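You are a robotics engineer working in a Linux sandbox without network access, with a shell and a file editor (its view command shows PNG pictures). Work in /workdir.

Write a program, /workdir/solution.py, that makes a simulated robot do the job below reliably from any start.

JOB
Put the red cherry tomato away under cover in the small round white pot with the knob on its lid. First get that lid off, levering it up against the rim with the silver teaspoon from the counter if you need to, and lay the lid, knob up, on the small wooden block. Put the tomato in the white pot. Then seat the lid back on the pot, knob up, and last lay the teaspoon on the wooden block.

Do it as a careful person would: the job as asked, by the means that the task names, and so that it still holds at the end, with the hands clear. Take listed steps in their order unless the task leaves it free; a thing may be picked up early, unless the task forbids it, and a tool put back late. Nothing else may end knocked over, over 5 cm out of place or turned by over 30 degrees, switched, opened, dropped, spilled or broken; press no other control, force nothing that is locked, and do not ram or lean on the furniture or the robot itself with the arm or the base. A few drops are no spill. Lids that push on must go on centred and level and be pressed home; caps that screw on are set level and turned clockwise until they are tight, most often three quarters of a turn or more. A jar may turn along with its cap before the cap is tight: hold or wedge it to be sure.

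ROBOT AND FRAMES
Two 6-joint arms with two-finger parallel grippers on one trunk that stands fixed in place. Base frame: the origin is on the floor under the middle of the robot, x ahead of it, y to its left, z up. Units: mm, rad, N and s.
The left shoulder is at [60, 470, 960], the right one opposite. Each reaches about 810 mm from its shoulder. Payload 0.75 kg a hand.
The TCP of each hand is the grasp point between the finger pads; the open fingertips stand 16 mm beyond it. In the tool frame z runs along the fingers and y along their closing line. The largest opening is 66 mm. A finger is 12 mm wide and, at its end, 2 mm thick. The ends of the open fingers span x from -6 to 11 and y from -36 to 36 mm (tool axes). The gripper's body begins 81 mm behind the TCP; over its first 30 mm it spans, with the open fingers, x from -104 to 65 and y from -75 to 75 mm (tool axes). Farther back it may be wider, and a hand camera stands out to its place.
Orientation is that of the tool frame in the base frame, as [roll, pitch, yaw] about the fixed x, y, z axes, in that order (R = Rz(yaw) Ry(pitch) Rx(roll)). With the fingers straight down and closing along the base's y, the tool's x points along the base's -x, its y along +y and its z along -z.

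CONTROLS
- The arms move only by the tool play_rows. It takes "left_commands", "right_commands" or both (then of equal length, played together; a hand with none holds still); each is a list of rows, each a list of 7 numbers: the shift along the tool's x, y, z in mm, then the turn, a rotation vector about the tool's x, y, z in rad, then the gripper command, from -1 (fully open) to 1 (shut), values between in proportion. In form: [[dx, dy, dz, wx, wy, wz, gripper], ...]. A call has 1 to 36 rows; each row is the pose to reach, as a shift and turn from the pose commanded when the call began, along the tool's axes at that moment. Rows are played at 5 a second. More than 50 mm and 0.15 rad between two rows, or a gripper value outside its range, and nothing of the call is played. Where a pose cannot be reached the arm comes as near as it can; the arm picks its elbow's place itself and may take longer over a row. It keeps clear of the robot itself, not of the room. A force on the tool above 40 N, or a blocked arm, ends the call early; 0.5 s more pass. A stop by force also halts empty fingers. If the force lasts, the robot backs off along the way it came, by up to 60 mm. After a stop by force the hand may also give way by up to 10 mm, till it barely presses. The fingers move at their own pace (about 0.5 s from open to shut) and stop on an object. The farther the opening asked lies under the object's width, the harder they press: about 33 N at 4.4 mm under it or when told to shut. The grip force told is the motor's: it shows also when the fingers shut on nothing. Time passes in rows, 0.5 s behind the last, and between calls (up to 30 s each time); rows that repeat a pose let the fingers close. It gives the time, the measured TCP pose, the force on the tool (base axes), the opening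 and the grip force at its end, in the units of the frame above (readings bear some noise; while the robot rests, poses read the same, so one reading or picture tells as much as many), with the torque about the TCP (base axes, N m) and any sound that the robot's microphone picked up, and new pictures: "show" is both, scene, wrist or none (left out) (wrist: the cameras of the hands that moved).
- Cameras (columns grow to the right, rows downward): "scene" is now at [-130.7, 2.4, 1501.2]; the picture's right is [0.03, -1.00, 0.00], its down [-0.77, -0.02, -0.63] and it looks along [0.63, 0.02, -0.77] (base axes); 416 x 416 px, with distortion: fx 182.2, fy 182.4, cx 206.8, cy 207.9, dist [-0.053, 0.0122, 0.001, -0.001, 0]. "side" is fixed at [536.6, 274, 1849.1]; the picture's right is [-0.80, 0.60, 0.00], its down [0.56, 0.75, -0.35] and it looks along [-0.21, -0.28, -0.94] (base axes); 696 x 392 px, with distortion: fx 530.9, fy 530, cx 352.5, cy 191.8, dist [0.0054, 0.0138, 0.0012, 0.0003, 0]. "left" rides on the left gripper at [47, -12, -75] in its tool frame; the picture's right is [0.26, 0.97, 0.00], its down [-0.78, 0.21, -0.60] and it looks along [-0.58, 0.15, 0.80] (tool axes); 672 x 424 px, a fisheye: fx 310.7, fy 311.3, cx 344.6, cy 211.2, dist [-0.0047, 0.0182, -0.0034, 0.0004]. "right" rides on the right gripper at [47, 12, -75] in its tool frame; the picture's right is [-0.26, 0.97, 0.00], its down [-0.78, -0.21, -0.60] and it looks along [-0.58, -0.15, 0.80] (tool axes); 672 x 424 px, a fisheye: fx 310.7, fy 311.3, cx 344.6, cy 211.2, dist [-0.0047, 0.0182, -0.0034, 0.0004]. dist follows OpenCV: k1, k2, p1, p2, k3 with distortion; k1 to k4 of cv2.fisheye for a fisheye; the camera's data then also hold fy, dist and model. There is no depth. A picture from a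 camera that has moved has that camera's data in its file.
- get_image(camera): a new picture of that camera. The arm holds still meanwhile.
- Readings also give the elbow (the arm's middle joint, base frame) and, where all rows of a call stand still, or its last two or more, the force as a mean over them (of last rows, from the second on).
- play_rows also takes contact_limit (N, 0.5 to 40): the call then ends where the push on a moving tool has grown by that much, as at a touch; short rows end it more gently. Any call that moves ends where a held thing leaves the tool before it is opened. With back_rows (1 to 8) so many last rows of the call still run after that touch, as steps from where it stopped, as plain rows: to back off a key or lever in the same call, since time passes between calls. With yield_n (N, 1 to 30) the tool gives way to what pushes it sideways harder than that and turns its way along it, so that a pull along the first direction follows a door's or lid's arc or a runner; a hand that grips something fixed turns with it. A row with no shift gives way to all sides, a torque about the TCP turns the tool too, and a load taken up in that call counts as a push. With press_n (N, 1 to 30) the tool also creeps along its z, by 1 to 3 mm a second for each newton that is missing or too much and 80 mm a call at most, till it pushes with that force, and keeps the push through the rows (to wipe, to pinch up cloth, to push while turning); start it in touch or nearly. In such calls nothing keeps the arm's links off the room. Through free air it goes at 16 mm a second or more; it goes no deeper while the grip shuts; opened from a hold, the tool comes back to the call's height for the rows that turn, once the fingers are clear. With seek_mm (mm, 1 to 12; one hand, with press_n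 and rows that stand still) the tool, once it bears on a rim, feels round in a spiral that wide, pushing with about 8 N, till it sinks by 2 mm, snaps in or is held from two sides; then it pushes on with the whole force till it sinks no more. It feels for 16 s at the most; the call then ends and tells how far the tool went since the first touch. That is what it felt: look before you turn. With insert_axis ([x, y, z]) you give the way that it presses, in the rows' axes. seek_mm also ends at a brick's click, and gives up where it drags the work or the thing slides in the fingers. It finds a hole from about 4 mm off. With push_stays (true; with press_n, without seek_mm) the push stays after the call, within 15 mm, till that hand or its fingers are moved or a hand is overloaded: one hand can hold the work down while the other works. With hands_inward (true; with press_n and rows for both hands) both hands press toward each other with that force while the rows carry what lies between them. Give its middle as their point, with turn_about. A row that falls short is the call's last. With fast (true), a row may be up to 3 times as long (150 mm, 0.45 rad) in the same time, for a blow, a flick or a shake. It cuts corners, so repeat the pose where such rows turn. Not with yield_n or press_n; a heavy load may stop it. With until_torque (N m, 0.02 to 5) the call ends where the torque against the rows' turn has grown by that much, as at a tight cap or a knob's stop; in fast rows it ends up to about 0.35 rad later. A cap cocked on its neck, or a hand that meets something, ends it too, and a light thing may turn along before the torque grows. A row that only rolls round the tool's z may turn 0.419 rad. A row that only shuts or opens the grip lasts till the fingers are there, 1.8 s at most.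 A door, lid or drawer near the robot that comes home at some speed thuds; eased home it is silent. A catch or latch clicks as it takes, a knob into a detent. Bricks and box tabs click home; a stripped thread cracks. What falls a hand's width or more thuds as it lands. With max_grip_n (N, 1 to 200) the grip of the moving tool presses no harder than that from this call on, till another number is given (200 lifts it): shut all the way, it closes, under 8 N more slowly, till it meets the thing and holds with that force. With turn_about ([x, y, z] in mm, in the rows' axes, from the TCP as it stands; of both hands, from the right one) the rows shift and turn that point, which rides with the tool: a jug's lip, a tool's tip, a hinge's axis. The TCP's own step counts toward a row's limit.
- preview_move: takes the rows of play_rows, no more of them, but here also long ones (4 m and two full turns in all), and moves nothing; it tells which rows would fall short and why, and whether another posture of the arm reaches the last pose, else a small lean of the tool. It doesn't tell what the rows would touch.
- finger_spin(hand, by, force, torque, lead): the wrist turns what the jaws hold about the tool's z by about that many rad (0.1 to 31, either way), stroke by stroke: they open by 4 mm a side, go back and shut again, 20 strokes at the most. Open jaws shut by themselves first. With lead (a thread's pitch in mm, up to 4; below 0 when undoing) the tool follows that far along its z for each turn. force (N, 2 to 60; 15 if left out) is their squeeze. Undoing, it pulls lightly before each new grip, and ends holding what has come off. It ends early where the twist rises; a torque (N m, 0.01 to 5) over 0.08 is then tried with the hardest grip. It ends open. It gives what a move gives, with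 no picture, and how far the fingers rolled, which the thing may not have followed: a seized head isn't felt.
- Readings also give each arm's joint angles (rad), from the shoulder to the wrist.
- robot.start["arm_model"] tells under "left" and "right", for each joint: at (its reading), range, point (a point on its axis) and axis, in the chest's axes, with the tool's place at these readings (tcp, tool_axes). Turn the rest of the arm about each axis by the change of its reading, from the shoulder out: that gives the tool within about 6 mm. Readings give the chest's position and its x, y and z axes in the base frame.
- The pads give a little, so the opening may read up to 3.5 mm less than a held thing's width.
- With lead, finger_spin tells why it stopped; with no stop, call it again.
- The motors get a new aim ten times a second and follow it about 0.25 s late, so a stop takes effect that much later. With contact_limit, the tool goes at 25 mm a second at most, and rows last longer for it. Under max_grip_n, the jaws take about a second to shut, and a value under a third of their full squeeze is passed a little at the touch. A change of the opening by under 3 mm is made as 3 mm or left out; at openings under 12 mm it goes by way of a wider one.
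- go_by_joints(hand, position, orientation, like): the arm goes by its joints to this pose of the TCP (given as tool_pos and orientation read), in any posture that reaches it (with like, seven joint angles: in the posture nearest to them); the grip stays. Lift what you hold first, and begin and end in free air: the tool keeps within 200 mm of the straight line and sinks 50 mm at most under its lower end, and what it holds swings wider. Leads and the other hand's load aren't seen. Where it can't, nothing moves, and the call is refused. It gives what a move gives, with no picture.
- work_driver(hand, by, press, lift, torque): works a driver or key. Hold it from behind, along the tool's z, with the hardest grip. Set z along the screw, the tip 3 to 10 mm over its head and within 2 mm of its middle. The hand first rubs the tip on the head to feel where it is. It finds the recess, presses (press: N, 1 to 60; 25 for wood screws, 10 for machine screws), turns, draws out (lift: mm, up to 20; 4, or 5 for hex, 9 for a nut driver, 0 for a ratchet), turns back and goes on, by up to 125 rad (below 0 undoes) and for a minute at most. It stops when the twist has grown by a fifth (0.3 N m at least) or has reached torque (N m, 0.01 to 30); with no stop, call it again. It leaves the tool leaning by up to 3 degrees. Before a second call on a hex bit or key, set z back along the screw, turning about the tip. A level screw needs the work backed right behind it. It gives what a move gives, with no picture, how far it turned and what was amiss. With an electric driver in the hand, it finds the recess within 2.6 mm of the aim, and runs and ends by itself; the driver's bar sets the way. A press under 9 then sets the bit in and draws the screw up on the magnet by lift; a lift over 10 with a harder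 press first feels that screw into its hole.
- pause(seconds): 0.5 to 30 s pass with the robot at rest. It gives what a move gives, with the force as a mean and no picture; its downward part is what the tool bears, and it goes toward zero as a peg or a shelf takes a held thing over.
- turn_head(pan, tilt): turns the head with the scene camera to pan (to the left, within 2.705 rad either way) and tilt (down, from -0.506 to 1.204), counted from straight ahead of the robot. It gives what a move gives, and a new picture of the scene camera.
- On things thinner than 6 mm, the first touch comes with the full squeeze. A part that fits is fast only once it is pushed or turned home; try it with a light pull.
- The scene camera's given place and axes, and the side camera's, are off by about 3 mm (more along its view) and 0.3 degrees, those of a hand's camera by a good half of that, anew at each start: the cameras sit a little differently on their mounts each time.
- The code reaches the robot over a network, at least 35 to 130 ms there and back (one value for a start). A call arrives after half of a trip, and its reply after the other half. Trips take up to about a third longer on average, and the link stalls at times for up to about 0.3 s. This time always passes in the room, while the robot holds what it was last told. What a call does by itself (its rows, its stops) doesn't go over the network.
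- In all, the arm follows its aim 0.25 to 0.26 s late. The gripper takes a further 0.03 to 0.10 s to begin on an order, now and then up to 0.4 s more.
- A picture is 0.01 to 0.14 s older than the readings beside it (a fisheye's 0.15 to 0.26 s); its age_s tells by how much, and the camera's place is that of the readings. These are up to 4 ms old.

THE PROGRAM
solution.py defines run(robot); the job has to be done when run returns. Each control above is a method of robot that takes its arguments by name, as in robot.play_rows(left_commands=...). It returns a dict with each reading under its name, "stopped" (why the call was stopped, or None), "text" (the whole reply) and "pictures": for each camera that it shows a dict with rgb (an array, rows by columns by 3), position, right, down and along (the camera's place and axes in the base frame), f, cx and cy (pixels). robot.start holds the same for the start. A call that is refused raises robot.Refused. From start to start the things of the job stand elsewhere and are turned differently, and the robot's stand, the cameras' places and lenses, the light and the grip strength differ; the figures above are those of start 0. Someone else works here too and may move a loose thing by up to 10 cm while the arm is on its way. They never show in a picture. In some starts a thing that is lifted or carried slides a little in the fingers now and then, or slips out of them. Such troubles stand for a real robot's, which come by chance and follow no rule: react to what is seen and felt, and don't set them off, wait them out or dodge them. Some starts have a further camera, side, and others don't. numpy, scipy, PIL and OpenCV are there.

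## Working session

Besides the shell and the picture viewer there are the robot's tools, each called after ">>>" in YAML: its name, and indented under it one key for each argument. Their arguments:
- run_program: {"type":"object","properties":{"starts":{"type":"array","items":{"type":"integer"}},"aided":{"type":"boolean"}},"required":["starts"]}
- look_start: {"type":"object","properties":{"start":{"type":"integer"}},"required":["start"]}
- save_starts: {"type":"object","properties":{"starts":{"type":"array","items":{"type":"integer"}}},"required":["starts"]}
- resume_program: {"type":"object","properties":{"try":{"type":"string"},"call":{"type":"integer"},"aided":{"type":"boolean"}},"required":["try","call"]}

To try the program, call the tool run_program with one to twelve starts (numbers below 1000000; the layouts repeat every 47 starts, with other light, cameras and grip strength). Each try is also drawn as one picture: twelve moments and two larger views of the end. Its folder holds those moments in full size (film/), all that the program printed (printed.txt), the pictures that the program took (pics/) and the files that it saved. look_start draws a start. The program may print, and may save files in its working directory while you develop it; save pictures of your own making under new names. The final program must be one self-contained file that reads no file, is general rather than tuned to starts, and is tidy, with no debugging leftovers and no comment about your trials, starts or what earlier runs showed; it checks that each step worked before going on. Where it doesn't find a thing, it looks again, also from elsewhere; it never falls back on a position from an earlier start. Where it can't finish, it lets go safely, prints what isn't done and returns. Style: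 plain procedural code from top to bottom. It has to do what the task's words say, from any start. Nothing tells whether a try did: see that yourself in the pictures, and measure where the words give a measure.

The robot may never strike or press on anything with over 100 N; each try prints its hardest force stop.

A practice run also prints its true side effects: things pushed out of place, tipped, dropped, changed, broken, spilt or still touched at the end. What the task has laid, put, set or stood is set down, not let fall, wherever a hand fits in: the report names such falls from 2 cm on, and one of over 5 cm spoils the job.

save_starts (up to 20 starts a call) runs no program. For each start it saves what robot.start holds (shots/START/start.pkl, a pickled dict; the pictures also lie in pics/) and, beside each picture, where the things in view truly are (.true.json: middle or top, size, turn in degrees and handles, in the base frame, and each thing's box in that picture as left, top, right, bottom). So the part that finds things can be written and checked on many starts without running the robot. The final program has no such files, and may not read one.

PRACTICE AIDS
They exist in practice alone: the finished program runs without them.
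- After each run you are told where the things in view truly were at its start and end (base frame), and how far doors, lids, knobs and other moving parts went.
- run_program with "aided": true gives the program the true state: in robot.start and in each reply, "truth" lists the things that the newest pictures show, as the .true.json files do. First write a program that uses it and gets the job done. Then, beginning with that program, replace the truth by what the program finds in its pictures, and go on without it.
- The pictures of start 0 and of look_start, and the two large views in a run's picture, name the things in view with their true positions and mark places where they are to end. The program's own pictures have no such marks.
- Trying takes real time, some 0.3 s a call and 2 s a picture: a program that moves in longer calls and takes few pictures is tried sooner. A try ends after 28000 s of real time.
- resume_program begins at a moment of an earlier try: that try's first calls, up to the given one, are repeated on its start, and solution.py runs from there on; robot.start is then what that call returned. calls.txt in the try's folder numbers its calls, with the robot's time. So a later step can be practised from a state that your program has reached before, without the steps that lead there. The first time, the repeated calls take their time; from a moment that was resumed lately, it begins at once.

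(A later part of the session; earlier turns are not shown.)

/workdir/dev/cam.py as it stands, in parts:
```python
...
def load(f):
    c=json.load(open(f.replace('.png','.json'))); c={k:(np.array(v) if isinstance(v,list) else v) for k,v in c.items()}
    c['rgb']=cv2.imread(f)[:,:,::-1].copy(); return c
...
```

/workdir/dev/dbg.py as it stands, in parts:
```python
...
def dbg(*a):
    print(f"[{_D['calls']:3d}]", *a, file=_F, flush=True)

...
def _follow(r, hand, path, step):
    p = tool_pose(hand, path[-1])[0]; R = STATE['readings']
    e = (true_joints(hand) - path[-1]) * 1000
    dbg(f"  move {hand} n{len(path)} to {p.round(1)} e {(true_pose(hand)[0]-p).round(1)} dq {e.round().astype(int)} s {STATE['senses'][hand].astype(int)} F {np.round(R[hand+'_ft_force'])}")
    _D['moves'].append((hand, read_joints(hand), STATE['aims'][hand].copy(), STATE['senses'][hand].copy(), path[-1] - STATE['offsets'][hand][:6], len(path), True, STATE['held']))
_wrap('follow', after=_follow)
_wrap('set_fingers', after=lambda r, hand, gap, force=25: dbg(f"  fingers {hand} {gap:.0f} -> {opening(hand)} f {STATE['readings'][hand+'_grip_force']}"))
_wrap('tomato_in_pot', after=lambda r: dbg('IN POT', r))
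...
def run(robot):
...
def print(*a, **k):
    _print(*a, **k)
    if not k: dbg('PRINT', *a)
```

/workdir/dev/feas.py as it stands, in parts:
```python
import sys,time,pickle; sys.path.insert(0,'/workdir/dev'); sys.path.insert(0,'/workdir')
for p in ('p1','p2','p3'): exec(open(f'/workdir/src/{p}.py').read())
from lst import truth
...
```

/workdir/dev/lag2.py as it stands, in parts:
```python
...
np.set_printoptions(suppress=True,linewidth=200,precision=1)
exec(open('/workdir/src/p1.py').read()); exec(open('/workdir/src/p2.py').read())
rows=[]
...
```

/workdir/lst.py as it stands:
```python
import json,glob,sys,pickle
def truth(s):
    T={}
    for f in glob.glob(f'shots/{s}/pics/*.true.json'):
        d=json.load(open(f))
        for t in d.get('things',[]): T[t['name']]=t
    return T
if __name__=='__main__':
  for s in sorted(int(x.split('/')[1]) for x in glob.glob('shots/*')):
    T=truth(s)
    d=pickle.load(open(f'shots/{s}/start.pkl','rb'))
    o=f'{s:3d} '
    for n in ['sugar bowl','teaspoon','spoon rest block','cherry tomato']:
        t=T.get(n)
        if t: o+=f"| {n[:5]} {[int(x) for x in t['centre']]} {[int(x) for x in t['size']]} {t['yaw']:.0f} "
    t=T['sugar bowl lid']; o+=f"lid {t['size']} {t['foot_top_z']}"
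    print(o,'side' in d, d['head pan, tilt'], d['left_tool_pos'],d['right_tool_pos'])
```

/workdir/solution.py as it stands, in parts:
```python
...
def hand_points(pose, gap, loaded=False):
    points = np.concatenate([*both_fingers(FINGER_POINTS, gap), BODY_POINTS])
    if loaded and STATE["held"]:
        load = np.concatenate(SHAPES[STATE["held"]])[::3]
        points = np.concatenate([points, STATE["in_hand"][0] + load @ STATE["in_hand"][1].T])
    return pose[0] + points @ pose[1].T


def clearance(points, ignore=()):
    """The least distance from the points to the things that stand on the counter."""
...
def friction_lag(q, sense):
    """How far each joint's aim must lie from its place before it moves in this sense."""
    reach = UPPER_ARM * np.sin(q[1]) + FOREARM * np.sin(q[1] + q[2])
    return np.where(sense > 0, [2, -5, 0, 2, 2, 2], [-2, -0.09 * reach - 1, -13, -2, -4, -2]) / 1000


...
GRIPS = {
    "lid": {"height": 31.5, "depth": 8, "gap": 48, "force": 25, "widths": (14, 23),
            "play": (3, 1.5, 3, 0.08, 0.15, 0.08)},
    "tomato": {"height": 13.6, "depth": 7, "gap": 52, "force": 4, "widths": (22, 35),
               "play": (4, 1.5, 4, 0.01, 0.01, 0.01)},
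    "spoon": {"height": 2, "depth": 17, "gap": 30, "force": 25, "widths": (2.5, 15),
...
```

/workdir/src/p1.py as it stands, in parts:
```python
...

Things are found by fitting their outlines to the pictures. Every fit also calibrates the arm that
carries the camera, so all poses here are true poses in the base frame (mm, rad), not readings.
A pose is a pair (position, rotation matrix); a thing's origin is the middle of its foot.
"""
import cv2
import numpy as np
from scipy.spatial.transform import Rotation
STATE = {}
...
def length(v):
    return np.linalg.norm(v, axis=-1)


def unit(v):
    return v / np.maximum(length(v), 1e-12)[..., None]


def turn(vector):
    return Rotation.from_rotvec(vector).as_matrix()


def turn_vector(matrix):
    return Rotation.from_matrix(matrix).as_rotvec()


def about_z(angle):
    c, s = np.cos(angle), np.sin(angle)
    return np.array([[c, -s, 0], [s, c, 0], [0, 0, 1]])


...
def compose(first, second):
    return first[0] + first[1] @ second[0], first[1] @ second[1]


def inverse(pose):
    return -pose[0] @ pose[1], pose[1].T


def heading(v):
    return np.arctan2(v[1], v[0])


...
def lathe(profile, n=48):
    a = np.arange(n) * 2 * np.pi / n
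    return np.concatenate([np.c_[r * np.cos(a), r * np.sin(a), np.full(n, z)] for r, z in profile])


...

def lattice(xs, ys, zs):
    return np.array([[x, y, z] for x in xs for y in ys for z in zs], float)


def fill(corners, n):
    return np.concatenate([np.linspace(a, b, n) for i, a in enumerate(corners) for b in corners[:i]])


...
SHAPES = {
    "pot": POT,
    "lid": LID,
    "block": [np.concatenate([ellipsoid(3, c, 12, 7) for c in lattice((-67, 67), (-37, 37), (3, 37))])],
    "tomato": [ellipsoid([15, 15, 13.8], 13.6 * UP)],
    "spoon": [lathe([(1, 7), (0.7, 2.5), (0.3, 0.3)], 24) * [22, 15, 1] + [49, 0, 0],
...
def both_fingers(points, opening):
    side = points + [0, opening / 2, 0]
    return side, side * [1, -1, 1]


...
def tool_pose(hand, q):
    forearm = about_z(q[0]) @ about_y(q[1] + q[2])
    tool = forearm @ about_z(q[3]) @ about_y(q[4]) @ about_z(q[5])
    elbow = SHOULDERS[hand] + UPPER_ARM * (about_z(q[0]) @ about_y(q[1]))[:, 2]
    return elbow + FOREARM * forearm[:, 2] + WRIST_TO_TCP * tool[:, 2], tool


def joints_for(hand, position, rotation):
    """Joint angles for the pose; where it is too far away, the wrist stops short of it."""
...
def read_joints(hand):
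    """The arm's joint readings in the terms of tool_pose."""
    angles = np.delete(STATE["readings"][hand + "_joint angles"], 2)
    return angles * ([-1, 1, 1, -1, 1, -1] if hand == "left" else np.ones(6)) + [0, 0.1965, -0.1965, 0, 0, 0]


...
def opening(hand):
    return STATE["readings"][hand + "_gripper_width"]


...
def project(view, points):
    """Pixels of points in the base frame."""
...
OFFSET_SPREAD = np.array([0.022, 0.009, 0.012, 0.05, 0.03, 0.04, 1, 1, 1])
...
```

>>> run_program:
  starts: [3,4,6,7,10,14,16,17]
  aided: true

```text
start 3: the program ran to its end; ended at 96 s after 43 calls; force stops 0; side effects: none; picture: runs/009_start3/film.png
truly, at the start (base frame, mm): sugar bowl lid middle [490.0, 50.0, 991.0], turned -90.0 degrees; spoon rest block middle [471.0, 252.0, 935.0], turned -100.0 degrees; cherry tomato middle [478.0, -304.0, 929.0], turned -54.0 degrees; sugar bowl middle [490.0, 50.0, 947.0], turned -90.0 degrees; teaspoon middle [428.0, -53.0, 918.0], turned -163.0 degrees
truly, at the end (base frame, mm): sugar bowl lid middle [473.0, 254.0, 973.0], turned -75.0 degrees; spoon rest block middle [471.0, 252.0, 935.0], turned -100.0 degrees; cherry tomato middle [487.0, 41.0, 936.0], turned -37.0 degrees; sugar bowl middle [492.0, 51.0, 947.0], turned -86.0 degrees; teaspoon middle [428.0, -53.0, 918.0], turned -163.0 degrees; front right burner knob middle [278.0, 570.0, 855.0], turned to 0.0 degrees (shut 0.0, open 180.0); back right burner knob middle [278.0, 670.0, 855.0], turned to 0.0 degrees (shut 0.0, open 180.0)
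truly, parts that move: front right burner knob turns from 0 (shut) to 180 (open) degrees: 0 at the start, 0 to 0 on the way, 0 at the end; back right burner knob turns from 0 (shut) to 180 (open) degrees: 0 at the start, 0 to 0 on the way, 0 at the end; wide chest top drawer slides from 0 (shut) to 418 (open) mm: 0 at the start, 0 to 0 on the way, 0 at the end
 in run
    while steps and attempt(*steps[0]):
                    ~~~~~~~^^^^^^^^^^^
  File "solution.py", line 1107, in attempt
    step(name)
    ~~~~^^^^^^
  File "solution.py", line 1047, in put_in_pot
    if not tomato_in_pot():
           ~~~~~~~~~~~~~^^
  File "solution.py", line 1152, in g
    r = f(*a, **k)
  File "solution.py", line 775, in tomato_in_pot
    lattice(range(0, 60, 10), range(-90, 91, 45), range(0, 41, 8), (-15, 0, 15))):
    ~~~~~~~^^^^^^^^^^^^^^^^^^^^^^^^^^^^^^^^^^^^^^^^^^^^^^^^^^^^^^^^^^^^^^^^^^^^^
TypeError: lattice() takes 3 positional arguments but 4 were given

start 4: the program ran to its end; ended at 98 s after 44 calls; force stops 0; side effects: none; picture: runs/009_start4/film.png
truly, at the start (base frame, mm): sugar bowl lid middle [490.0, 97.0, 991.0], turned -90.0 degrees; spoon rest block middle [465.0, 238.0, 935.0], turned 54.0 degrees; cherry tomato middle [401.0, -230.0, 929.0], turned -51.0 degrees; sugar bowl middle [490.0, 97.0, 947.0], turned -90.0 degrees; teaspoon middle [405.0, 44.0, 918.0], turned -95.0 degrees
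truly, at the end (base frame, mm): sugar bowl lid middle [465.0, 237.0, 973.0], turned -74.0 degrees; spoon rest block middle [465.0, 238.0, 935.0], turned 54.0 degrees; cherry tomato middle [503.0, 112.0, 939.0], turned -34.0 degrees; sugar bowl middle [490.0, 97.0, 947.0], turned -90.0 degrees; teaspoon middle [405.0, 44.0, 918.0], turned -95.0 degrees; front right burner knob middle [278.0, 620.0, 855.0], turned to 0.0 degrees (shut 0.0, open 180.0); back right burner knob middle [278.0, 720.0, 855.0], turned to 0.0 degrees (shut 0.0, open 180.0)
truly, parts that move: front right burner knob turns from 0 (shut) to 180 (open) degrees: 0 at the start, 0 to 0 on the way, 0 at the end; back right burner knob turns from 0 (shut) to 180 (open) degrees: 0 at the start, 0 to 0 on the way, 0 at the end; wide chest top drawer slides from 0 (shut) to 418 (open) mm: 0 at the start, 0 to 0 on the way, 0 at the end
 in run
    while steps and attempt(*steps[0]):
                    ~~~~~~~^^^^^^^^^^^
  File "solution.py", line 1107, in attempt
    step(name)
    ~~~~^^^^^^
  File "solution.py", line 1047, in put_in_pot
    if not tomato_in_pot():
           ~~~~~~~~~~~~~^^
  File "solution.py", line 1152, in g
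    r = f(*a, **k)
  File "solution.py", line 775, in tomato_in_pot
    lattice(range(0, 60, 10), range(-90, 91, 45), range(0, 41, 8), (-15, 0, 15))):
    ~~~~~~~^^^^^^^^^^^^^^^^^^^^^^^^^^^^^^^^^^^^^^^^^^^^^^^^^^^^^^^^^^^^^^^^^^^^^
TypeError: lattice() takes 3 positional arguments but 4 were given

start 6: the program ran to its end; ended at 97 s after 43 calls; force stops 0; side effects: none; picture: runs/009_start6/film.png
truly, at the start (base frame, mm): sugar bowl lid middle [540.0, 75.0, 991.0], turned -90.0 degrees; spoon rest block middle [495.0, 233.0, 935.0], turned 1.0 degrees; cherry tomato middle [551.0, -139.0, 929.0], turned 4.0 degrees; sugar bowl middle [540.0, 75.0, 947.0], turned -90.0 degrees; teaspoon middle [476.0, -61.0, 918.0], turned 104.0 degrees; canister lid middle [700.0, -135.0, 1042.0], turned -90.0 degrees
truly, at the end (base frame, mm): sugar bowl lid middle [497.0, 232.0, 973.0], turned -72.0 degrees; spoon rest block middle [495.0, 233.0, 935.0], turned 1.0 degrees; cherry tomato middle [550.0, 88.0, 937.0], turned 38.0 degrees; sugar bowl middle [540.0, 75.0, 947.0], turned -90.0 degrees; teaspoon middle [476.0, -61.0, 918.0], turned 104.0 degrees; front right burner knob middle [328.0, 520.0, 855.0], turned to 0.0 degrees (shut 0.0, open 180.0); back right burner knob middle [328.0, 620.0, 855.0], turned to 0.0 degrees (shut 0.0, open 180.0)
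truly, parts that move: front right burner knob turns from 0 (shut) to 180 (open) degrees: 0 at the start, 0 to 0 on the way, 0 at the end; back right burner knob turns from 0 (shut) to 180 (open) degrees: 0 at the start, 0 to 0 on the way, 0 at the end; wide chest top drawer slides from 0 (shut) to 418 (open) mm: 0 at the start, 0 to 0 on the way, 0 at the end; wide chest middle drawer slides from 0 (shut) to 418 (open) mm: 0 at the start, 0 to 0 on the way, 0 at the end
 in run
    while steps and attempt(*steps[0]):
                    ~~~~~~~^^^^^^^^^^^
  File "solution.py", line 1107, in attempt
    step(name)
    ~~~~^^^^^^
  File "solution.py", line 1047, in put_in_pot
    if not tomato_in_pot():
           ~~~~~~~~~~~~~^^
  File "solution.py", line 1152, in g
    r = f(*a, **k)
  File "solution.py", line 775, in tomato_in_pot
    lattice(range(0, 60, 10), range(-90, 91, 45), range(0, 41, 8), (-15, 0, 15))):
    ~~~~~~~^^^^^^^^^^^^^^^^^^^^^^^^^^^^^^^^^^^^^^^^^^^^^^^^^^^^^^^^^^^^^^^^^^^^^
TypeError: lattice() takes 3 positional arguments but 4 were given

start 7: the program ran to its end; ended at 94 s after 43 calls; force stops 0; side effects: none; picture: runs/009_start7/film.png
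truly, at the start (base frame, mm): sugar bowl lid middle [410.0, 50.0, 991.0], turned -90.0 degrees; spoon rest block middle [449.0, 221.0, 935.0], turned -72.0 degrees; cherry tomato middle [449.0, -318.0, 929.0], turned -37.0 degrees; sugar bowl middle [410.0, 50.0, 947.0], turned -90.0 degrees; teaspoon middle [367.0, -83.0, 918.0], turned 167.0 degrees; canister lid middle [570.0, -159.0, 1042.0], turned -90.0 degrees; salt crock middle [570.0, -159.0, 974.0], turned -90.0 degrees
truly, at the end (base frame, mm): sugar bowl lid middle [449.0, 221.0, 973.0], turned -75.0 degrees; spoon rest block middle [449.0, 221.0, 935.0], turned -72.0 degrees; cherry tomato middle [402.0, 43.0, 936.0], turned -73.0 degrees; sugar bowl middle [410.0, 50.0, 947.0], turned -90.0 degrees; teaspoon middle [367.0, -83.0, 918.0], turned 167.0 degrees; front right burner knob middle [228.0, 520.0, 855.0], turned to 0.0 degrees (shut 0.0, open 180.0); back right burner knob middle [228.0, 620.0, 855.0], turned to 0.0 degrees (shut 0.0, open 180.0); canister lid middle [570.0, -159.0, 1042.0], turned -90.0 degrees; salt crock middle [570.0, -159.0, 974.0], turned -90.0 degrees
truly, parts that move: front right burner knob turns from 0 (shut) to 180 (open) degrees: 0 at the start, 0 to 0 on the way, 0 at the end; back right burner knob turns from 0 (shut) to 180 (open) degrees: 0 at the start, 0 to 0 on the way, 0 at the end; wide chest top drawer slides from 0 (shut) to 418 (open) mm: 0 at the start, 0 to 0 on the way, 0 at the end
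 in run
    while steps and attempt(*steps[0]):
                    ~~~~~~~^^^^^^^^^^^
  File "solution.py", line 1107, in attempt
    step(name)
    ~~~~^^^^^^
  File "solution.py", line 1047, in put_in_pot
    if not tomato_in_pot():
           ~~~~~~~~~~~~~^^
  File "solution.py", line 1152, in g
    r = f(*a, **k)
  File "solution.py", line 775, in tomato_in_pot
    lattice(range(0, 60, 10), range(-90, 91, 45), range(0, 41, 8), (-15, 0, 15))):
    ~~~~~~~^^^^^^^^^^^^^^^^^^^^^^^^^^^^^^^^^^^^^^^^^^^^^^^^^^^^^^^^^^^^^^^^^^^^^
TypeError: lattice() takes 3 positional arguments but 4 were given

start 10: the program ran to its end; ended at 90 s after 42 calls; force stops 0; side effects: none; picture: runs/009_start10/film.png
truly, at the start (base frame, mm): sugar bowl lid middle [571.0, 0.0, 991.0], turned -90.0 degrees; spoon rest block middle [506.0, 187.0, 935.0], turned -162.0 degrees; cherry tomato middle [542.0, -114.0, 929.0], turned 112.0 degrees; sugar bowl middle [571.0, 0.0, 947.0], turned -90.0 degrees; teaspoon middle [481.0, -70.0, 918.0], turned -90.0 degrees
truly, at the end (base frame, mm): sugar bowl lid middle [510.0, 188.0, 973.0], turned -74.0 degrees; spoon rest block middle [506.0, 187.0, 935.0], turned -162.0 degrees; cherry tomato middle [585.0, 12.0, 938.0], turned 111.0 degrees; sugar bowl middle [571.0, 0.0, 947.0], turned -91.0 degrees; teaspoon middle [481.0, -70.0, 918.0], turned -90.0 degrees; canister lid middle [731.0, -209.0, 1042.0], turned -90.0 degrees; salt crock middle [731.0, -209.0, 974.0], turned -90.0 degrees; wide chest top drawer middle [687.0, -70.0, 766.0], slid to 0.0 (shut 0.0, open 418.0); front right burner knob middle [378.0, 470.0, 855.0], turned to 0.0 degrees (shut 0.0, open 180.0); back right burner knob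 middle [378.0, 570.0, 855.0], turned to 0.0 degrees (shut 0.0, open 180.0); olive oil bottle middle [945.0, -162.0, 1050.0], turned -101.0 degrees; balsamic bottle middle [944.0, -229.0, 1060.0], turned -103.0 degrees
truly, parts that move: front right burner knob turns from 0 (shut) to 180 (open) degrees: 0 at the start, 0 to 0 on the way, 0 at the end; back right burner knob turns from 0 (shut) to 180 (open) degrees: 0 at the start, 0 to 0 on the way, 0 at the end; wide chest top drawer slides from 0 (shut) to 418 (open) mm: 0 at the start, 0 to 0 on the way, 0 at the end; wide chest middle drawer slides from 0 (shut) to 418 (open) mm: 0 at the start, 0 to 0 on the way, 0 at the end
 in run
    while steps and attempt(*steps[0]):
                    ~~~~~~~^^^^^^^^^^^
  File "solution.py", line 1107, in attempt
    step(name)
    ~~~~^^^^^^
  File "solution.py", line 1047, in put_in_pot
    if not tomato_in_pot():
           ~~~~~~~~~~~~~^^
  File "solution.py", line 1152, in g
    r = f(*a, **k)
  File "solution.py", line 775, in tomato_in_pot
    lattice(range(0, 60, 10), range(-90, 91, 45), range(0, 41, 8), (-15, 0, 15))):
    ~~~~~~~^^^^^^^^^^^^^^^^^^^^^^^^^^^^^^^^^^^^^^^^^^^^^^^^^^^^^^^^^^^^^^^^^^^^^
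TypeError: lattice() takes 3 positional arguments but 4 were given

start 14: the program ran to its end; ended at 136 s after 58 calls; force stops 0; side effects: none; picture: runs/009_start14/film.png
truly, at the start (base frame, mm): sugar bowl lid middle [490.0, 124.0, 991.0], turned -90.0 degrees; spoon rest block middle [495.0, 287.0, 935.0], turned 180.0 degrees; cherry tomato middle [451.0, -239.0, 929.0], turned 54.0 degrees; sugar bowl middle [490.0, 124.0, 947.0], turned -90.0 degrees; teaspoon middle [385.0, 58.0, 918.0], turned -98.0 degrees
truly, at the end (base frame, mm): sugar bowl lid middle [497.0, 287.0, 973.0], turned -71.0 degrees; spoon rest block middle [495.0, 287.0, 935.0], turned 180.0 degrees; cherry tomato middle [493.0, 121.0, 937.0], turned 58.0 degrees; sugar bowl middle [493.0, 124.0, 947.0], turned -90.0 degrees; teaspoon middle [385.0, 58.0, 918.0], turned -98.0 degrees; canister lid middle [650.0, -85.0, 1042.0], turned -90.0 degrees; salt crock middle [650.0, -85.0, 974.0], turned -90.0 degrees; wide chest top drawer middle [587.0, 30.0, 766.0], slid to 0.0 (shut 0.0, open 418.0); olive oil bottle middle [845.0, -62.0, 1050.0], turned -101.0 degrees; utensil crock middle [830.0, 380.0, 980.0], turned -90.0 degrees; balsamic bottle middle [844.0, -129.0, 1060.0], turned -103.0 degrees
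truly, parts that move: front right burner knob turns from 0 (shut) to 180 (open) degrees: 0 at the start, 0 to 0 on the way, 0 at the end; back right burner knob turns from 0 (shut) to 180 (open) degrees: 0 at the start, 0 to 0 on the way, 0 at the end; wide chest top drawer slides from 0 (shut) to 418 (open) mm: 0 at the start, 0 to 0 on the way, 0 at the end; wide chest middle drawer slides from 0 (shut) to 418 (open) mm: 0 at the start, 0 to 0 on the way, 0 at the end
 in run
    while steps and attempt(*steps[0]):
                    ~~~~~~~^^^^^^^^^^^
  File "solution.py", line 1107, in attempt
    step(name)
    ~~~~^^^^^^
  File "solution.py", line 1047, in put_in_pot
    if not tomato_in_pot():
           ~~~~~~~~~~~~~^^
  File "solution.py", line 1152, in g
    r = f(*a, **k)
  File "solution.py", line 775, in tomato_in_pot
    lattice(range(0, 60, 10), range(-90, 91, 45), range(0, 41, 8), (-15, 0, 15))):
    ~~~~~~~^^^^^^^^^^^^^^^^^^^^^^^^^^^^^^^^^^^^^^^^^^^^^^^^^^^^^^^^^^^^^^^^^^^^^
TypeError: lattice() takes 3 positional arguments but 4 were given

start 16: the program ran to its end; ended at 95 s after 44 calls; force stops 0; side effects: none; picture: runs/009_start16/film.png
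truly, at the start (base frame, mm): sugar bowl lid middle [490.0, 67.0, 991.0], turned -90.0 degrees; spoon rest block middle [457.0, 245.0, 935.0], turned 13.0 degrees; cherry tomato middle [421.0, -234.0, 929.0], turned 174.0 degrees; sugar bowl middle [490.0, 67.0, 947.0], turned -90.0 degrees; teaspoon middle [446.0, -25.0, 918.0], turned -172.0 degrees
truly, at the end (base frame, mm): sugar bowl lid middle [459.0, 246.0, 973.0], turned -73.0 degrees; spoon rest block middle [457.0, 245.0, 935.0], turned 13.0 degrees; cherry tomato middle [494.0, 56.0, 936.0], turned 151.0 degrees; sugar bowl middle [493.0, 69.0, 947.0], turned -87.0 degrees; teaspoon middle [446.0, -25.0, 918.0], turned -172.0 degrees; front right burner knob middle [278.0, 570.0, 855.0], turned to 0.0 degrees (shut 0.0, open 180.0); back right burner knob middle [278.0, 670.0, 855.0], turned to 0.0 degrees (shut 0.0, open 180.0)
truly, parts that move: front right burner knob turns from 0 (shut) to 180 (open) degrees: 0 at the start, 0 to 0 on the way, 0 at the end; back right burner knob turns from 0 (shut) to 180 (open) degrees: 0 at the start, 0 to 0 on the way, 0 at the end; wide chest top drawer slides from 0 (shut) to 418 (open) mm: 0 at the start, 0 to 0 on the way, 0 at the end
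 in run
    while steps and attempt(*steps[0]):
                    ~~~~~~~^^^^^^^^^^^
  File "solution.py", line 1107, in attempt
    step(name)
    ~~~~^^^^^^
  File "solution.py", line 1047, in put_in_pot
    if not tomato_in_pot():
           ~~~~~~~~~~~~~^^
  File "solution.py", line 1152, in g
    r = f(*a, **k)
  File "solution.py", line 775, in tomato_in_pot
    lattice(range(0, 60, 10), range(-90, 91, 45), range(0, 41, 8), (-15, 0, 15))):
    ~~~~~~~^^^^^^^^^^^^^^^^^^^^^^^^^^^^^^^^^^^^^^^^^^^^^^^^^^^^^^^^^^^^^^^^^^^^^
TypeError: lattice() takes 3 positional arguments but 4 were given

start 17: the program ran to its end; ended at 93 s after 43 calls; force stops 0; side effects: none; picture: runs/009_start17/film.png
truly, at the start (base frame, mm): sugar bowl lid middle [440.0, 52.0, 991.0], turned -90.0 degrees; spoon rest block middle [370.0, 234.0, 935.0], turned -163.0 degrees; cherry tomato middle [404.0, -281.0, 929.0], turned 63.0 degrees; sugar bowl middle [440.0, 52.0, 947.0], turned -90.0 degrees; teaspoon middle [354.0, -37.0, 918.0], turned -168.0 degrees; canister lid middle [600.0, -158.0, 1042.0], turned -90.0 degrees; salt crock middle [600.0, -158.0, 974.0], turned -90.0 degrees
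truly, at the end (base frame, mm): sugar bowl lid middle [369.0, 235.0, 973.0], turned -78.0 degrees; spoon rest block middle [370.0, 234.0, 935.0], turned -163.0 degrees; cherry tomato middle [435.0, 65.0, 937.0], turned 108.0 degrees; sugar bowl middle [440.0, 52.0, 947.0], turned -90.0 degrees; teaspoon middle [354.0, -37.0, 918.0], turned -168.0 degrees; front right burner knob middle [228.0, 570.0, 855.0], turned to 0.0 degrees (shut 0.0, open 180.0); back right burner knob middle [228.0, 670.0, 855.0], turned to 0.0 degrees (shut 0.0, open 180.0); canister lid middle [600.0, -158.0, 1042.0], turned -90.0 degrees
truly, parts that move: front right burner knob turns from 0 (shut) to 180 (open) degrees: 0 at the start, 0 to 0 on the way, 0 at the end; back right burner knob turns from 0 (shut) to 180 (open) degrees: 0 at the start, 0 to 0 on the way, 0 at the end; wide chest top drawer slides from 0 (shut) to 418 (open) mm: 0 at the start, 0 to 0 on the way, 0 at the end
 in run
    while steps and attempt(*steps[0]):
                    ~~~~~~~^^^^^^^^^^^
  File "solution.py", line 1107, in attempt
    step(name)
    ~~~~^^^^^^
  File "solution.py", line 1047, in put_in_pot
    if not tomato_in_pot():
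           ~~~~~~~~~~~~~^^
  File "solution.py", line 1152, in g
    r = f(*a, **k)
  File "solution.py", line 775, in tomato_in_pot
    lattice(range(0, 60, 10), range(-90, 91, 45), range(0, 41, 8), (-15, 0, 15))):
    ~~~~~~~^^^^^^^^^^^^^^^^^^^^^^^^^^^^^^^^^^^^^^^^^^^^^^^^^^^^^^^^^^^^^^^^^^^^^
TypeError: lattice() takes 3 positional arguments but 4 were given
```

```bash
cd /workdir && python3 - <<'E'
p=open('src/p1.py').read()
p=p.replace('''def lattice(xs, ys, zs):
    return np.array([[x, y, z] for x in xs for y in ys for z in zs], float)
''','''def lattice(*axes):
    return np.array(list(product(*axes)), float)
''').replace('import cv2\n','from itertools import product\n\nimport cv2\n')
open('src/p1.py','w').write(p)
E
cat > dev/mock.py <<'E'
"""Kinematic stand-in for the robot, to exercise the program's logic offline.  usage: mock.py starts [seed] [trouble]"""
import sys,os,time,pickle,types,traceback; sys.path.insert(0,'/workdir')
import numpy as np, cv2
from lst import truth
from scipy.spatial.transform import Rotation
SRC=''.join(open(f'/workdir/src/{p}.py').read() for p in ('p1','p2','p3'))
G=types.ModuleType('g'); exec(SRC,G.__dict__)
NM={'pot':'sugar bowl','block':'spoon rest block','tomato':'cherry tomato','spoon':'teaspoon','crock':'salt crock','lid':'sugar bowl lid'}
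COL={'pot':(245,245,245),'lid':(250,250,250),'block':(232,190,120),'tomato':(200,52,25),'spoon':(190,190,197),'crock':(200,25,35)}
class Refused(Exception): pass
class Mock:
    Refused=Refused
    def __init__(s,start,seed,trouble):
        s.rng=r=np.random.default_rng(seed); s.trouble=trouble; d=pickle.load(open(f'/workdir/shots/{start}/start.pkl','rb')); T=truth(start)
        s.P={n:(np.r_[T[NM[n]]['centre'][:2],915.],G.about_z(np.radians(T[NM[n]]['yaw']))) for n in NM if NM[n] in T}
        s.P.setdefault('crock',(s.P['pot'][0]+[160,-210,0],np.eye(3)))
        s.P['lid']=(s.P['pot'][0]+[0,0,58],np.eye(3)); s.P0=dict(s.P)
        s.off={h:r.normal(size=6)*G.OFFSET_SPREAD[:6]*.8 for h in G.HANDS}
        G.STATE['readings']=d; s.q={h:G.read_joints(h) for h in G.HANDS}; s.aim=dict(s.q); s.w={h:66. for h in G.HANDS}
        s.cam={c:{k:v for k,v in p.items() if k!='rgb'} for c,p in d['pictures'].items()}; s.size={c:np.asarray(p['rgb']).shape for c,p in d['pictures'].items()}
        s.mount={h:G.compose(G.inverse(G.tool_pose(h,s.q[h])),(np.array(s.cam[h]['position']),np.array([s.cam[h][k] for k in('right','down','along')]).T)) for h in G.HANDS}
        s.held=None; s.clock=0; s.events=[]; s.moved=0; s.slips=0; s.start=s.reply(); s.start['pictures']={}
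    def tool(s,h): return G.tool_pose(h,s.q[h]+s.off[h])
    def reply(s,stopped=None):
        o={'stopped':stopped,'clock':round(s.clock,1),'text':''}
        for h in G.HANDS:
            a=(s.q[h]-[0,.1965,-.1965,0,0,0])*([-1,1,1,-1,1,-1] if h=='left' else np.ones(6))
            o.update({h+'_joint angles':np.insert(a,2,0).round(3).tolist(),h+'_gripper_width':s.w[h],h+'_ft_force':[0,0,0],h+'_grip_force':0})
        o['truth']=[{'name':NM[n],'size':[0,0,2*z],'centre':p[0]+p[1][:,2]*z,'yaw':np.degrees(G.heading(p[1][:,0]))} for n,p in s.P.items() for z in [3.5 if n=='spoon' else 0]]
        return o
    def floor(s,n,p):
        d=G.length((p-s.P['pot'][0])[:2]); l=abs((p-s.P['block'][0])@s.P['block'][1])
        if n=='tomato' and d<34 and not s.covered(): return 923
        if n=='lid' and d<25: return 973 if d<3 else 980
        return 955 if l[0]<70 and l[1]<40 else 915
    def covered(s): return G.length(s.P['lid'][0]-s.P['pot'][0]-[0,0,58])<10
    def drop(s,slip=False):
        n=s.held[1]; p,R=s.P[n]; s.held=None; p=p.copy()
        if slip and n=='tomato' and s.floor(n,p)!=923: p[:2]+=s.rng.normal(size=2)*30; p[0]=max(p[0],s.P0['spoon'][0][0]-40)
        z=s.floor(n,p); d=(p-s.P['pot'][0])*[1,1,0]; need={'lid':86,'tomato':61,'spoon':60}[n]
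        if z in(915,955) and G.length(d)<need: p=p+G.unit(d)*(need-G.length(d)); z=s.floor(n,p)
        if z==973: p[:2]=s.P['pot'][0][:2]
        if z==923: p[:2]=s.P['pot'][0][:2]+14*G.unit(s.rng.normal(size=2))
        if p[2]-z>20 or slip: s.events.append(f"{'slip' if slip else 'FALL'} {n} {p[2]-z:.0f}->{z}")
        s.P[n]=(np.r_[p[:2],z],G.about_z(G.heading(R[:,0]))); 
    def move(s,h,aim):
        s.aim[h]=aim; q0=s.q[h]
        s.q[h]=np.clip(q0,aim-G.friction_lag(aim,np.ones(6)),aim-G.friction_lag(aim,-np.ones(6))) 
        for _ in range(40):
            t=s.tool(h); low=G.hand_points(t,s.w[h])[:,2].min()-915
            if s.held and s.held[0]==h:
                n=s.held[1]; s.P[n]=G.compose(t,s.held[2]); low=min(low,s.P[n][0][2]-s.floor(n,s.P[n][0])+(9 if n=='tomato' else 0))
            if low>-.2: break
            s.q[h]=s.q[h]-[0,.001,0,0,0,0]
        G.STATE.update(poses={k:v for k,v in s.P.items() if k in('pot','block','crock')},held=None,covered=False)
        if G.clearance(G.hand_points(t,s.w[h]),('pot',) if s.w[h]<40 and s.floor('tomato',t[0])==923 else ())==0 and 'BUMP' not in s.events[-1:]: s.events.append('BUMP')
        return G.length(s.q[h]-q0)>1e-3
    def play_rows(s,left_commands=None,right_commands=None,max_grip_n=None):
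        h='left' if left_commands else 'right'; rows=np.array(left_commands or right_commands); base=G.tool_pose(h,s.aim[h]); last=np.zeros(7)
        assert 1<=len(rows)<=36
        for row in rows:
            if G.length(row[:3]-last[:3])>50 or G.length(G.turn_vector(G.turn(last[3:6]).T@G.turn(row[3:6])))>.15: raise Refused('row too long')
            last=row
        for row in rows:
            s.clock+=.2; moving=s.move(h,G.joints_for(h,*G.compose(base,(row[:3],G.turn(row[3:6]))))); w=33*(1-row[6]); t=s.tool(h)
            mine=s.held and s.held[0]==h
            if mine and w>s.w[h]: s.drop()
            elif mine:
                if moving and s.slips<2 and s.P[s.held[1]][0][2]>s.floor(s.held[1],t[0])+10 and s.rng.random()<s.trouble*.012:
                    s.drop(True); s.slips+=1; s.w[h]=0.; s.aim[h]=s.q[h]; return s.reply('the held thing left the tool')
                continue
            elif w<s.w[h]:
                for n,wd in(('lid',18.5),('tomato',27.5),('spoon',9.5)):
                    g=(s.P[n][0]+G.GRIPS[n]['height']*G.UP-t[0])@t[1]
                    if w<wd<s.w[h] and abs(g[0]-2)<8 and abs(g[1])<s.w[h]/2 and 0<g[2]<(21 if n=='spoon' else 16):
                        s.P[n]=(s.P[n][0]-g[1]*t[1][:,1],s.P[n][1]); s.held=(h,n,G.compose(G.inverse(t),s.P[n])); w=wd
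            s.w[h]=w
            if moving and s.moved<2 and s.rng.random()<s.trouble*.002: s.shove()
        s.clock+=.7
        return s.reply()
    def shove(s):
        n=s.rng.choice(['pot','block','tomato','spoon']); d=np.r_[s.rng.uniform(-70,70,2),0]
        if s.P[n][0][2]!=915 or s.held and s.held[1]==n or min(G.length(s.tool(h)[0]-s.P[n][0]-e) for h in G.HANDS for e in(0,d))<130: return
        G.STATE.update(poses={k:v for k,v in s.P.items() if k!=n and v[0][2]==915},held=None,covered=False)
        pts=s.P[n][0]+d+np.concatenate(G.SHAPES[n])@s.P[n][1].T
        if G.clearance(pts)<15 or pts[:,0].min()<s.P0['spoon'][0][0]-70 or pts[:,1].max()>340: return
        for k in ('lid','tomato','spoon'):
            if k!=n and not(s.held and s.held[1]==k) and s.P[k][0][2]in{'pot':(923,973),'block':(955,)}.get(n,()): s.P[k]=(s.P[k][0]+d,s.P[k][1])
        s.P[n]=(s.P[n][0]+d,s.P[n][1]); s.moved+=1; s.events.append(f'moved {n} {d[:2].round()}')
    def go_by_joints(s,hand,position,orientation):
        s.move(hand,G.joints_for(hand,np.array(position),Rotation.from_euler('xyz',orientation).as_matrix())); s.clock+=2; return s.reply()
    def get_image(s,camera):
        c=dict(s.cam[camera]); v={'dist':np.zeros(5),'model':'radial','fy':c['f'],**c}
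        if camera in G.HANDS:
            e,A=G.compose(G.tool_pose(camera,s.q[camera]),s.mount[camera]); c.update(position=e,right=A[:,0],down=A[:,1],along=A[:,2])
            v['eye'],v['axes']=G.compose(s.tool(camera),s.mount[camera])
        else: v['eye'],v['axes']=np.array(c['position'])+[2,-2,1],np.array([c['right'],c['down'],c['along']]).T
        H,W,_=s.size[camera]; im=np.full((2*H,2*W,3),(60,65,62),np.uint8); items=[]
        def px(p): return ((G.project(v,p)+.25)*2*16).clip(-3e4,6e4).astype(np.int32)
        def add(pts,col,d=None):
            if ((pts-v['eye'])@v['axes'][:,2]).min()>1: items.append((d or G.length(pts.mean(0)-v['eye']),px(pts),col))
        for n,(p,R) in s.P.items():
            d=G.length(p-v['eye'])-(p[2]-915)*2
            if n=='tomato' and p[2]==923: continue
            for part in G.SHAPES[n]:
                if n in('block','spoon'):
                    hull=part[G.ConvexHull(part).vertices] if 0 else part; part=np.concatenate([part,G.fill(part[::max(1,len(part)//12)],6)])
                add(p+part@R.T,COL[n],d)
            if n=='pot':
                add(p+G.lathe([(34.5,65)]),(175,175,175),d-.1)
                t=s.P['tomato'][0]+[0,0,13.6]; k=(980-t[2])/(v['eye'][2]-t[2]+1e-9); m=t+k*(v['eye']-t)
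                if t[2]==936.6 and G.length((m-p)[:2])<36: add(s.P['tomato'][0]+G.SHAPES['tomato'][0],COL['tomato'],d-.2)
        for h in G.HANDS:
            t=s.tool(h)
            for part in G.FINGER:
                for f in G.both_fingers(G.fill(part,4),s.w[h]): add(t[0]+f@t[1].T,(45,45,45),-500 if h==camera else None)
        for d,p,col in sorted(items,key=lambda i:-i[0]): cv2.fillConvexPoly(im,cv2.convexHull(p),col,cv2.LINE_AA,4)
        c['rgb']=cv2.GaussianBlur(cv2.resize(im,(W,H),interpolation=cv2.INTER_AREA),(3,3),.6); s.clock+=.2
        return {**s.reply(),'pictures':{camera:c}}
    def verdict(s):
        z={n:s.P[n][0][2] for n in('lid','tomato','spoon')}
        return 'OK  ' if z=={'lid':973,'tomato':923,'spoon':955} and not s.held else f'FAIL {z}'
if __name__=='__main__':
    seed=int(sys.argv[2]) if len(sys.argv)>2 else 0; trouble=float(sys.argv[3]) if len(sys.argv)>3 else 0
    for st in eval(f'np.r_[{sys.argv[1]}]'):
        os.makedirs(f'/workdir/runs/m{st}',exist_ok=True); os.chdir(f'/workdir/runs/m{st}')
        M=types.ModuleType('m'); out=[]; M.print=lambda *a,**k: out.append(' '.join(map(str,a)))
        exec(compile(SRC+open('/workdir/dev/dbg.py').read(),'solution.py','exec'),M.__dict__)
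        r=Mock(st,seed*100+st,trouble); t0=time.time(); M.run(r)
        print(st,r.verdict(),f'{r.clock:.0f}s real {time.time()-t0:.0f}',r.events,[o[-150:] for o in out],flush=True)
E
time python3 dev/mock.py 0:3
```

```text
Traceback (most recent call last):
  File "/workdir/dev/mock.py", line 129, in <module>
    r=Mock(st,seed*100+st,trouble); t0=time.time(); M.run(r)
  File "/workdir/dev/mock.py", line 16, in __init__
    s.P.setdefault('crock',(s.P['pot'][0]+[160,-210,0],np.eye(3)))
                            ~~~^^^^^^^
KeyError: 'pot'

real	0m0.620s
user	0m0.626s
sys	0m0.079s
```

```bash
cd /workdir && cat lst.py | head -20; sed -i "s/for n in NM if NM\[n\] in T}/for n in NM if NM[n] in T}/" dev/mock.py; python3 -c "
from lst import truth
print(truth(0).keys())"
```

```text
import json,glob,sys,pickle
def truth(s):
    T={}
    for f in glob.glob(f'shots/{s}/pics/*.true.json'):
        d=json.load(open(f))
        for t in d.get('things',[]): T[t['name']]=t
    return T
if __name__=='__main__':
  for s in sorted(int(x.split('/')[1]) for x in glob.glob('shots/*')):
    T=truth(s)
    d=pickle.load(open(f'shots/{s}/start.pkl','rb'))
    o=f'{s:3d} '
    for n in ['sugar bowl','teaspoon','spoon rest block','cherry tomato']:
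        t=T.get(n)
        if t: o+=f"| {n[:5]} {[int(x) for x in t['centre']]} {[int(x) for x in t['size']]} {t['yaw']:.0f} "
    t=T['sugar bowl lid']; o+=f"lid {t['size']} {t['foot_top_z']}"
    print(o,'side' in d, d['head pan, tilt'], d['left_tool_pos'],d['right_tool_pos'])
dict_keys(['sugar bowl lid', 'spoon rest block', 'cherry tomato', 'sugar bowl', 'teaspoon', 'canister lid', 'salt crock'])
```

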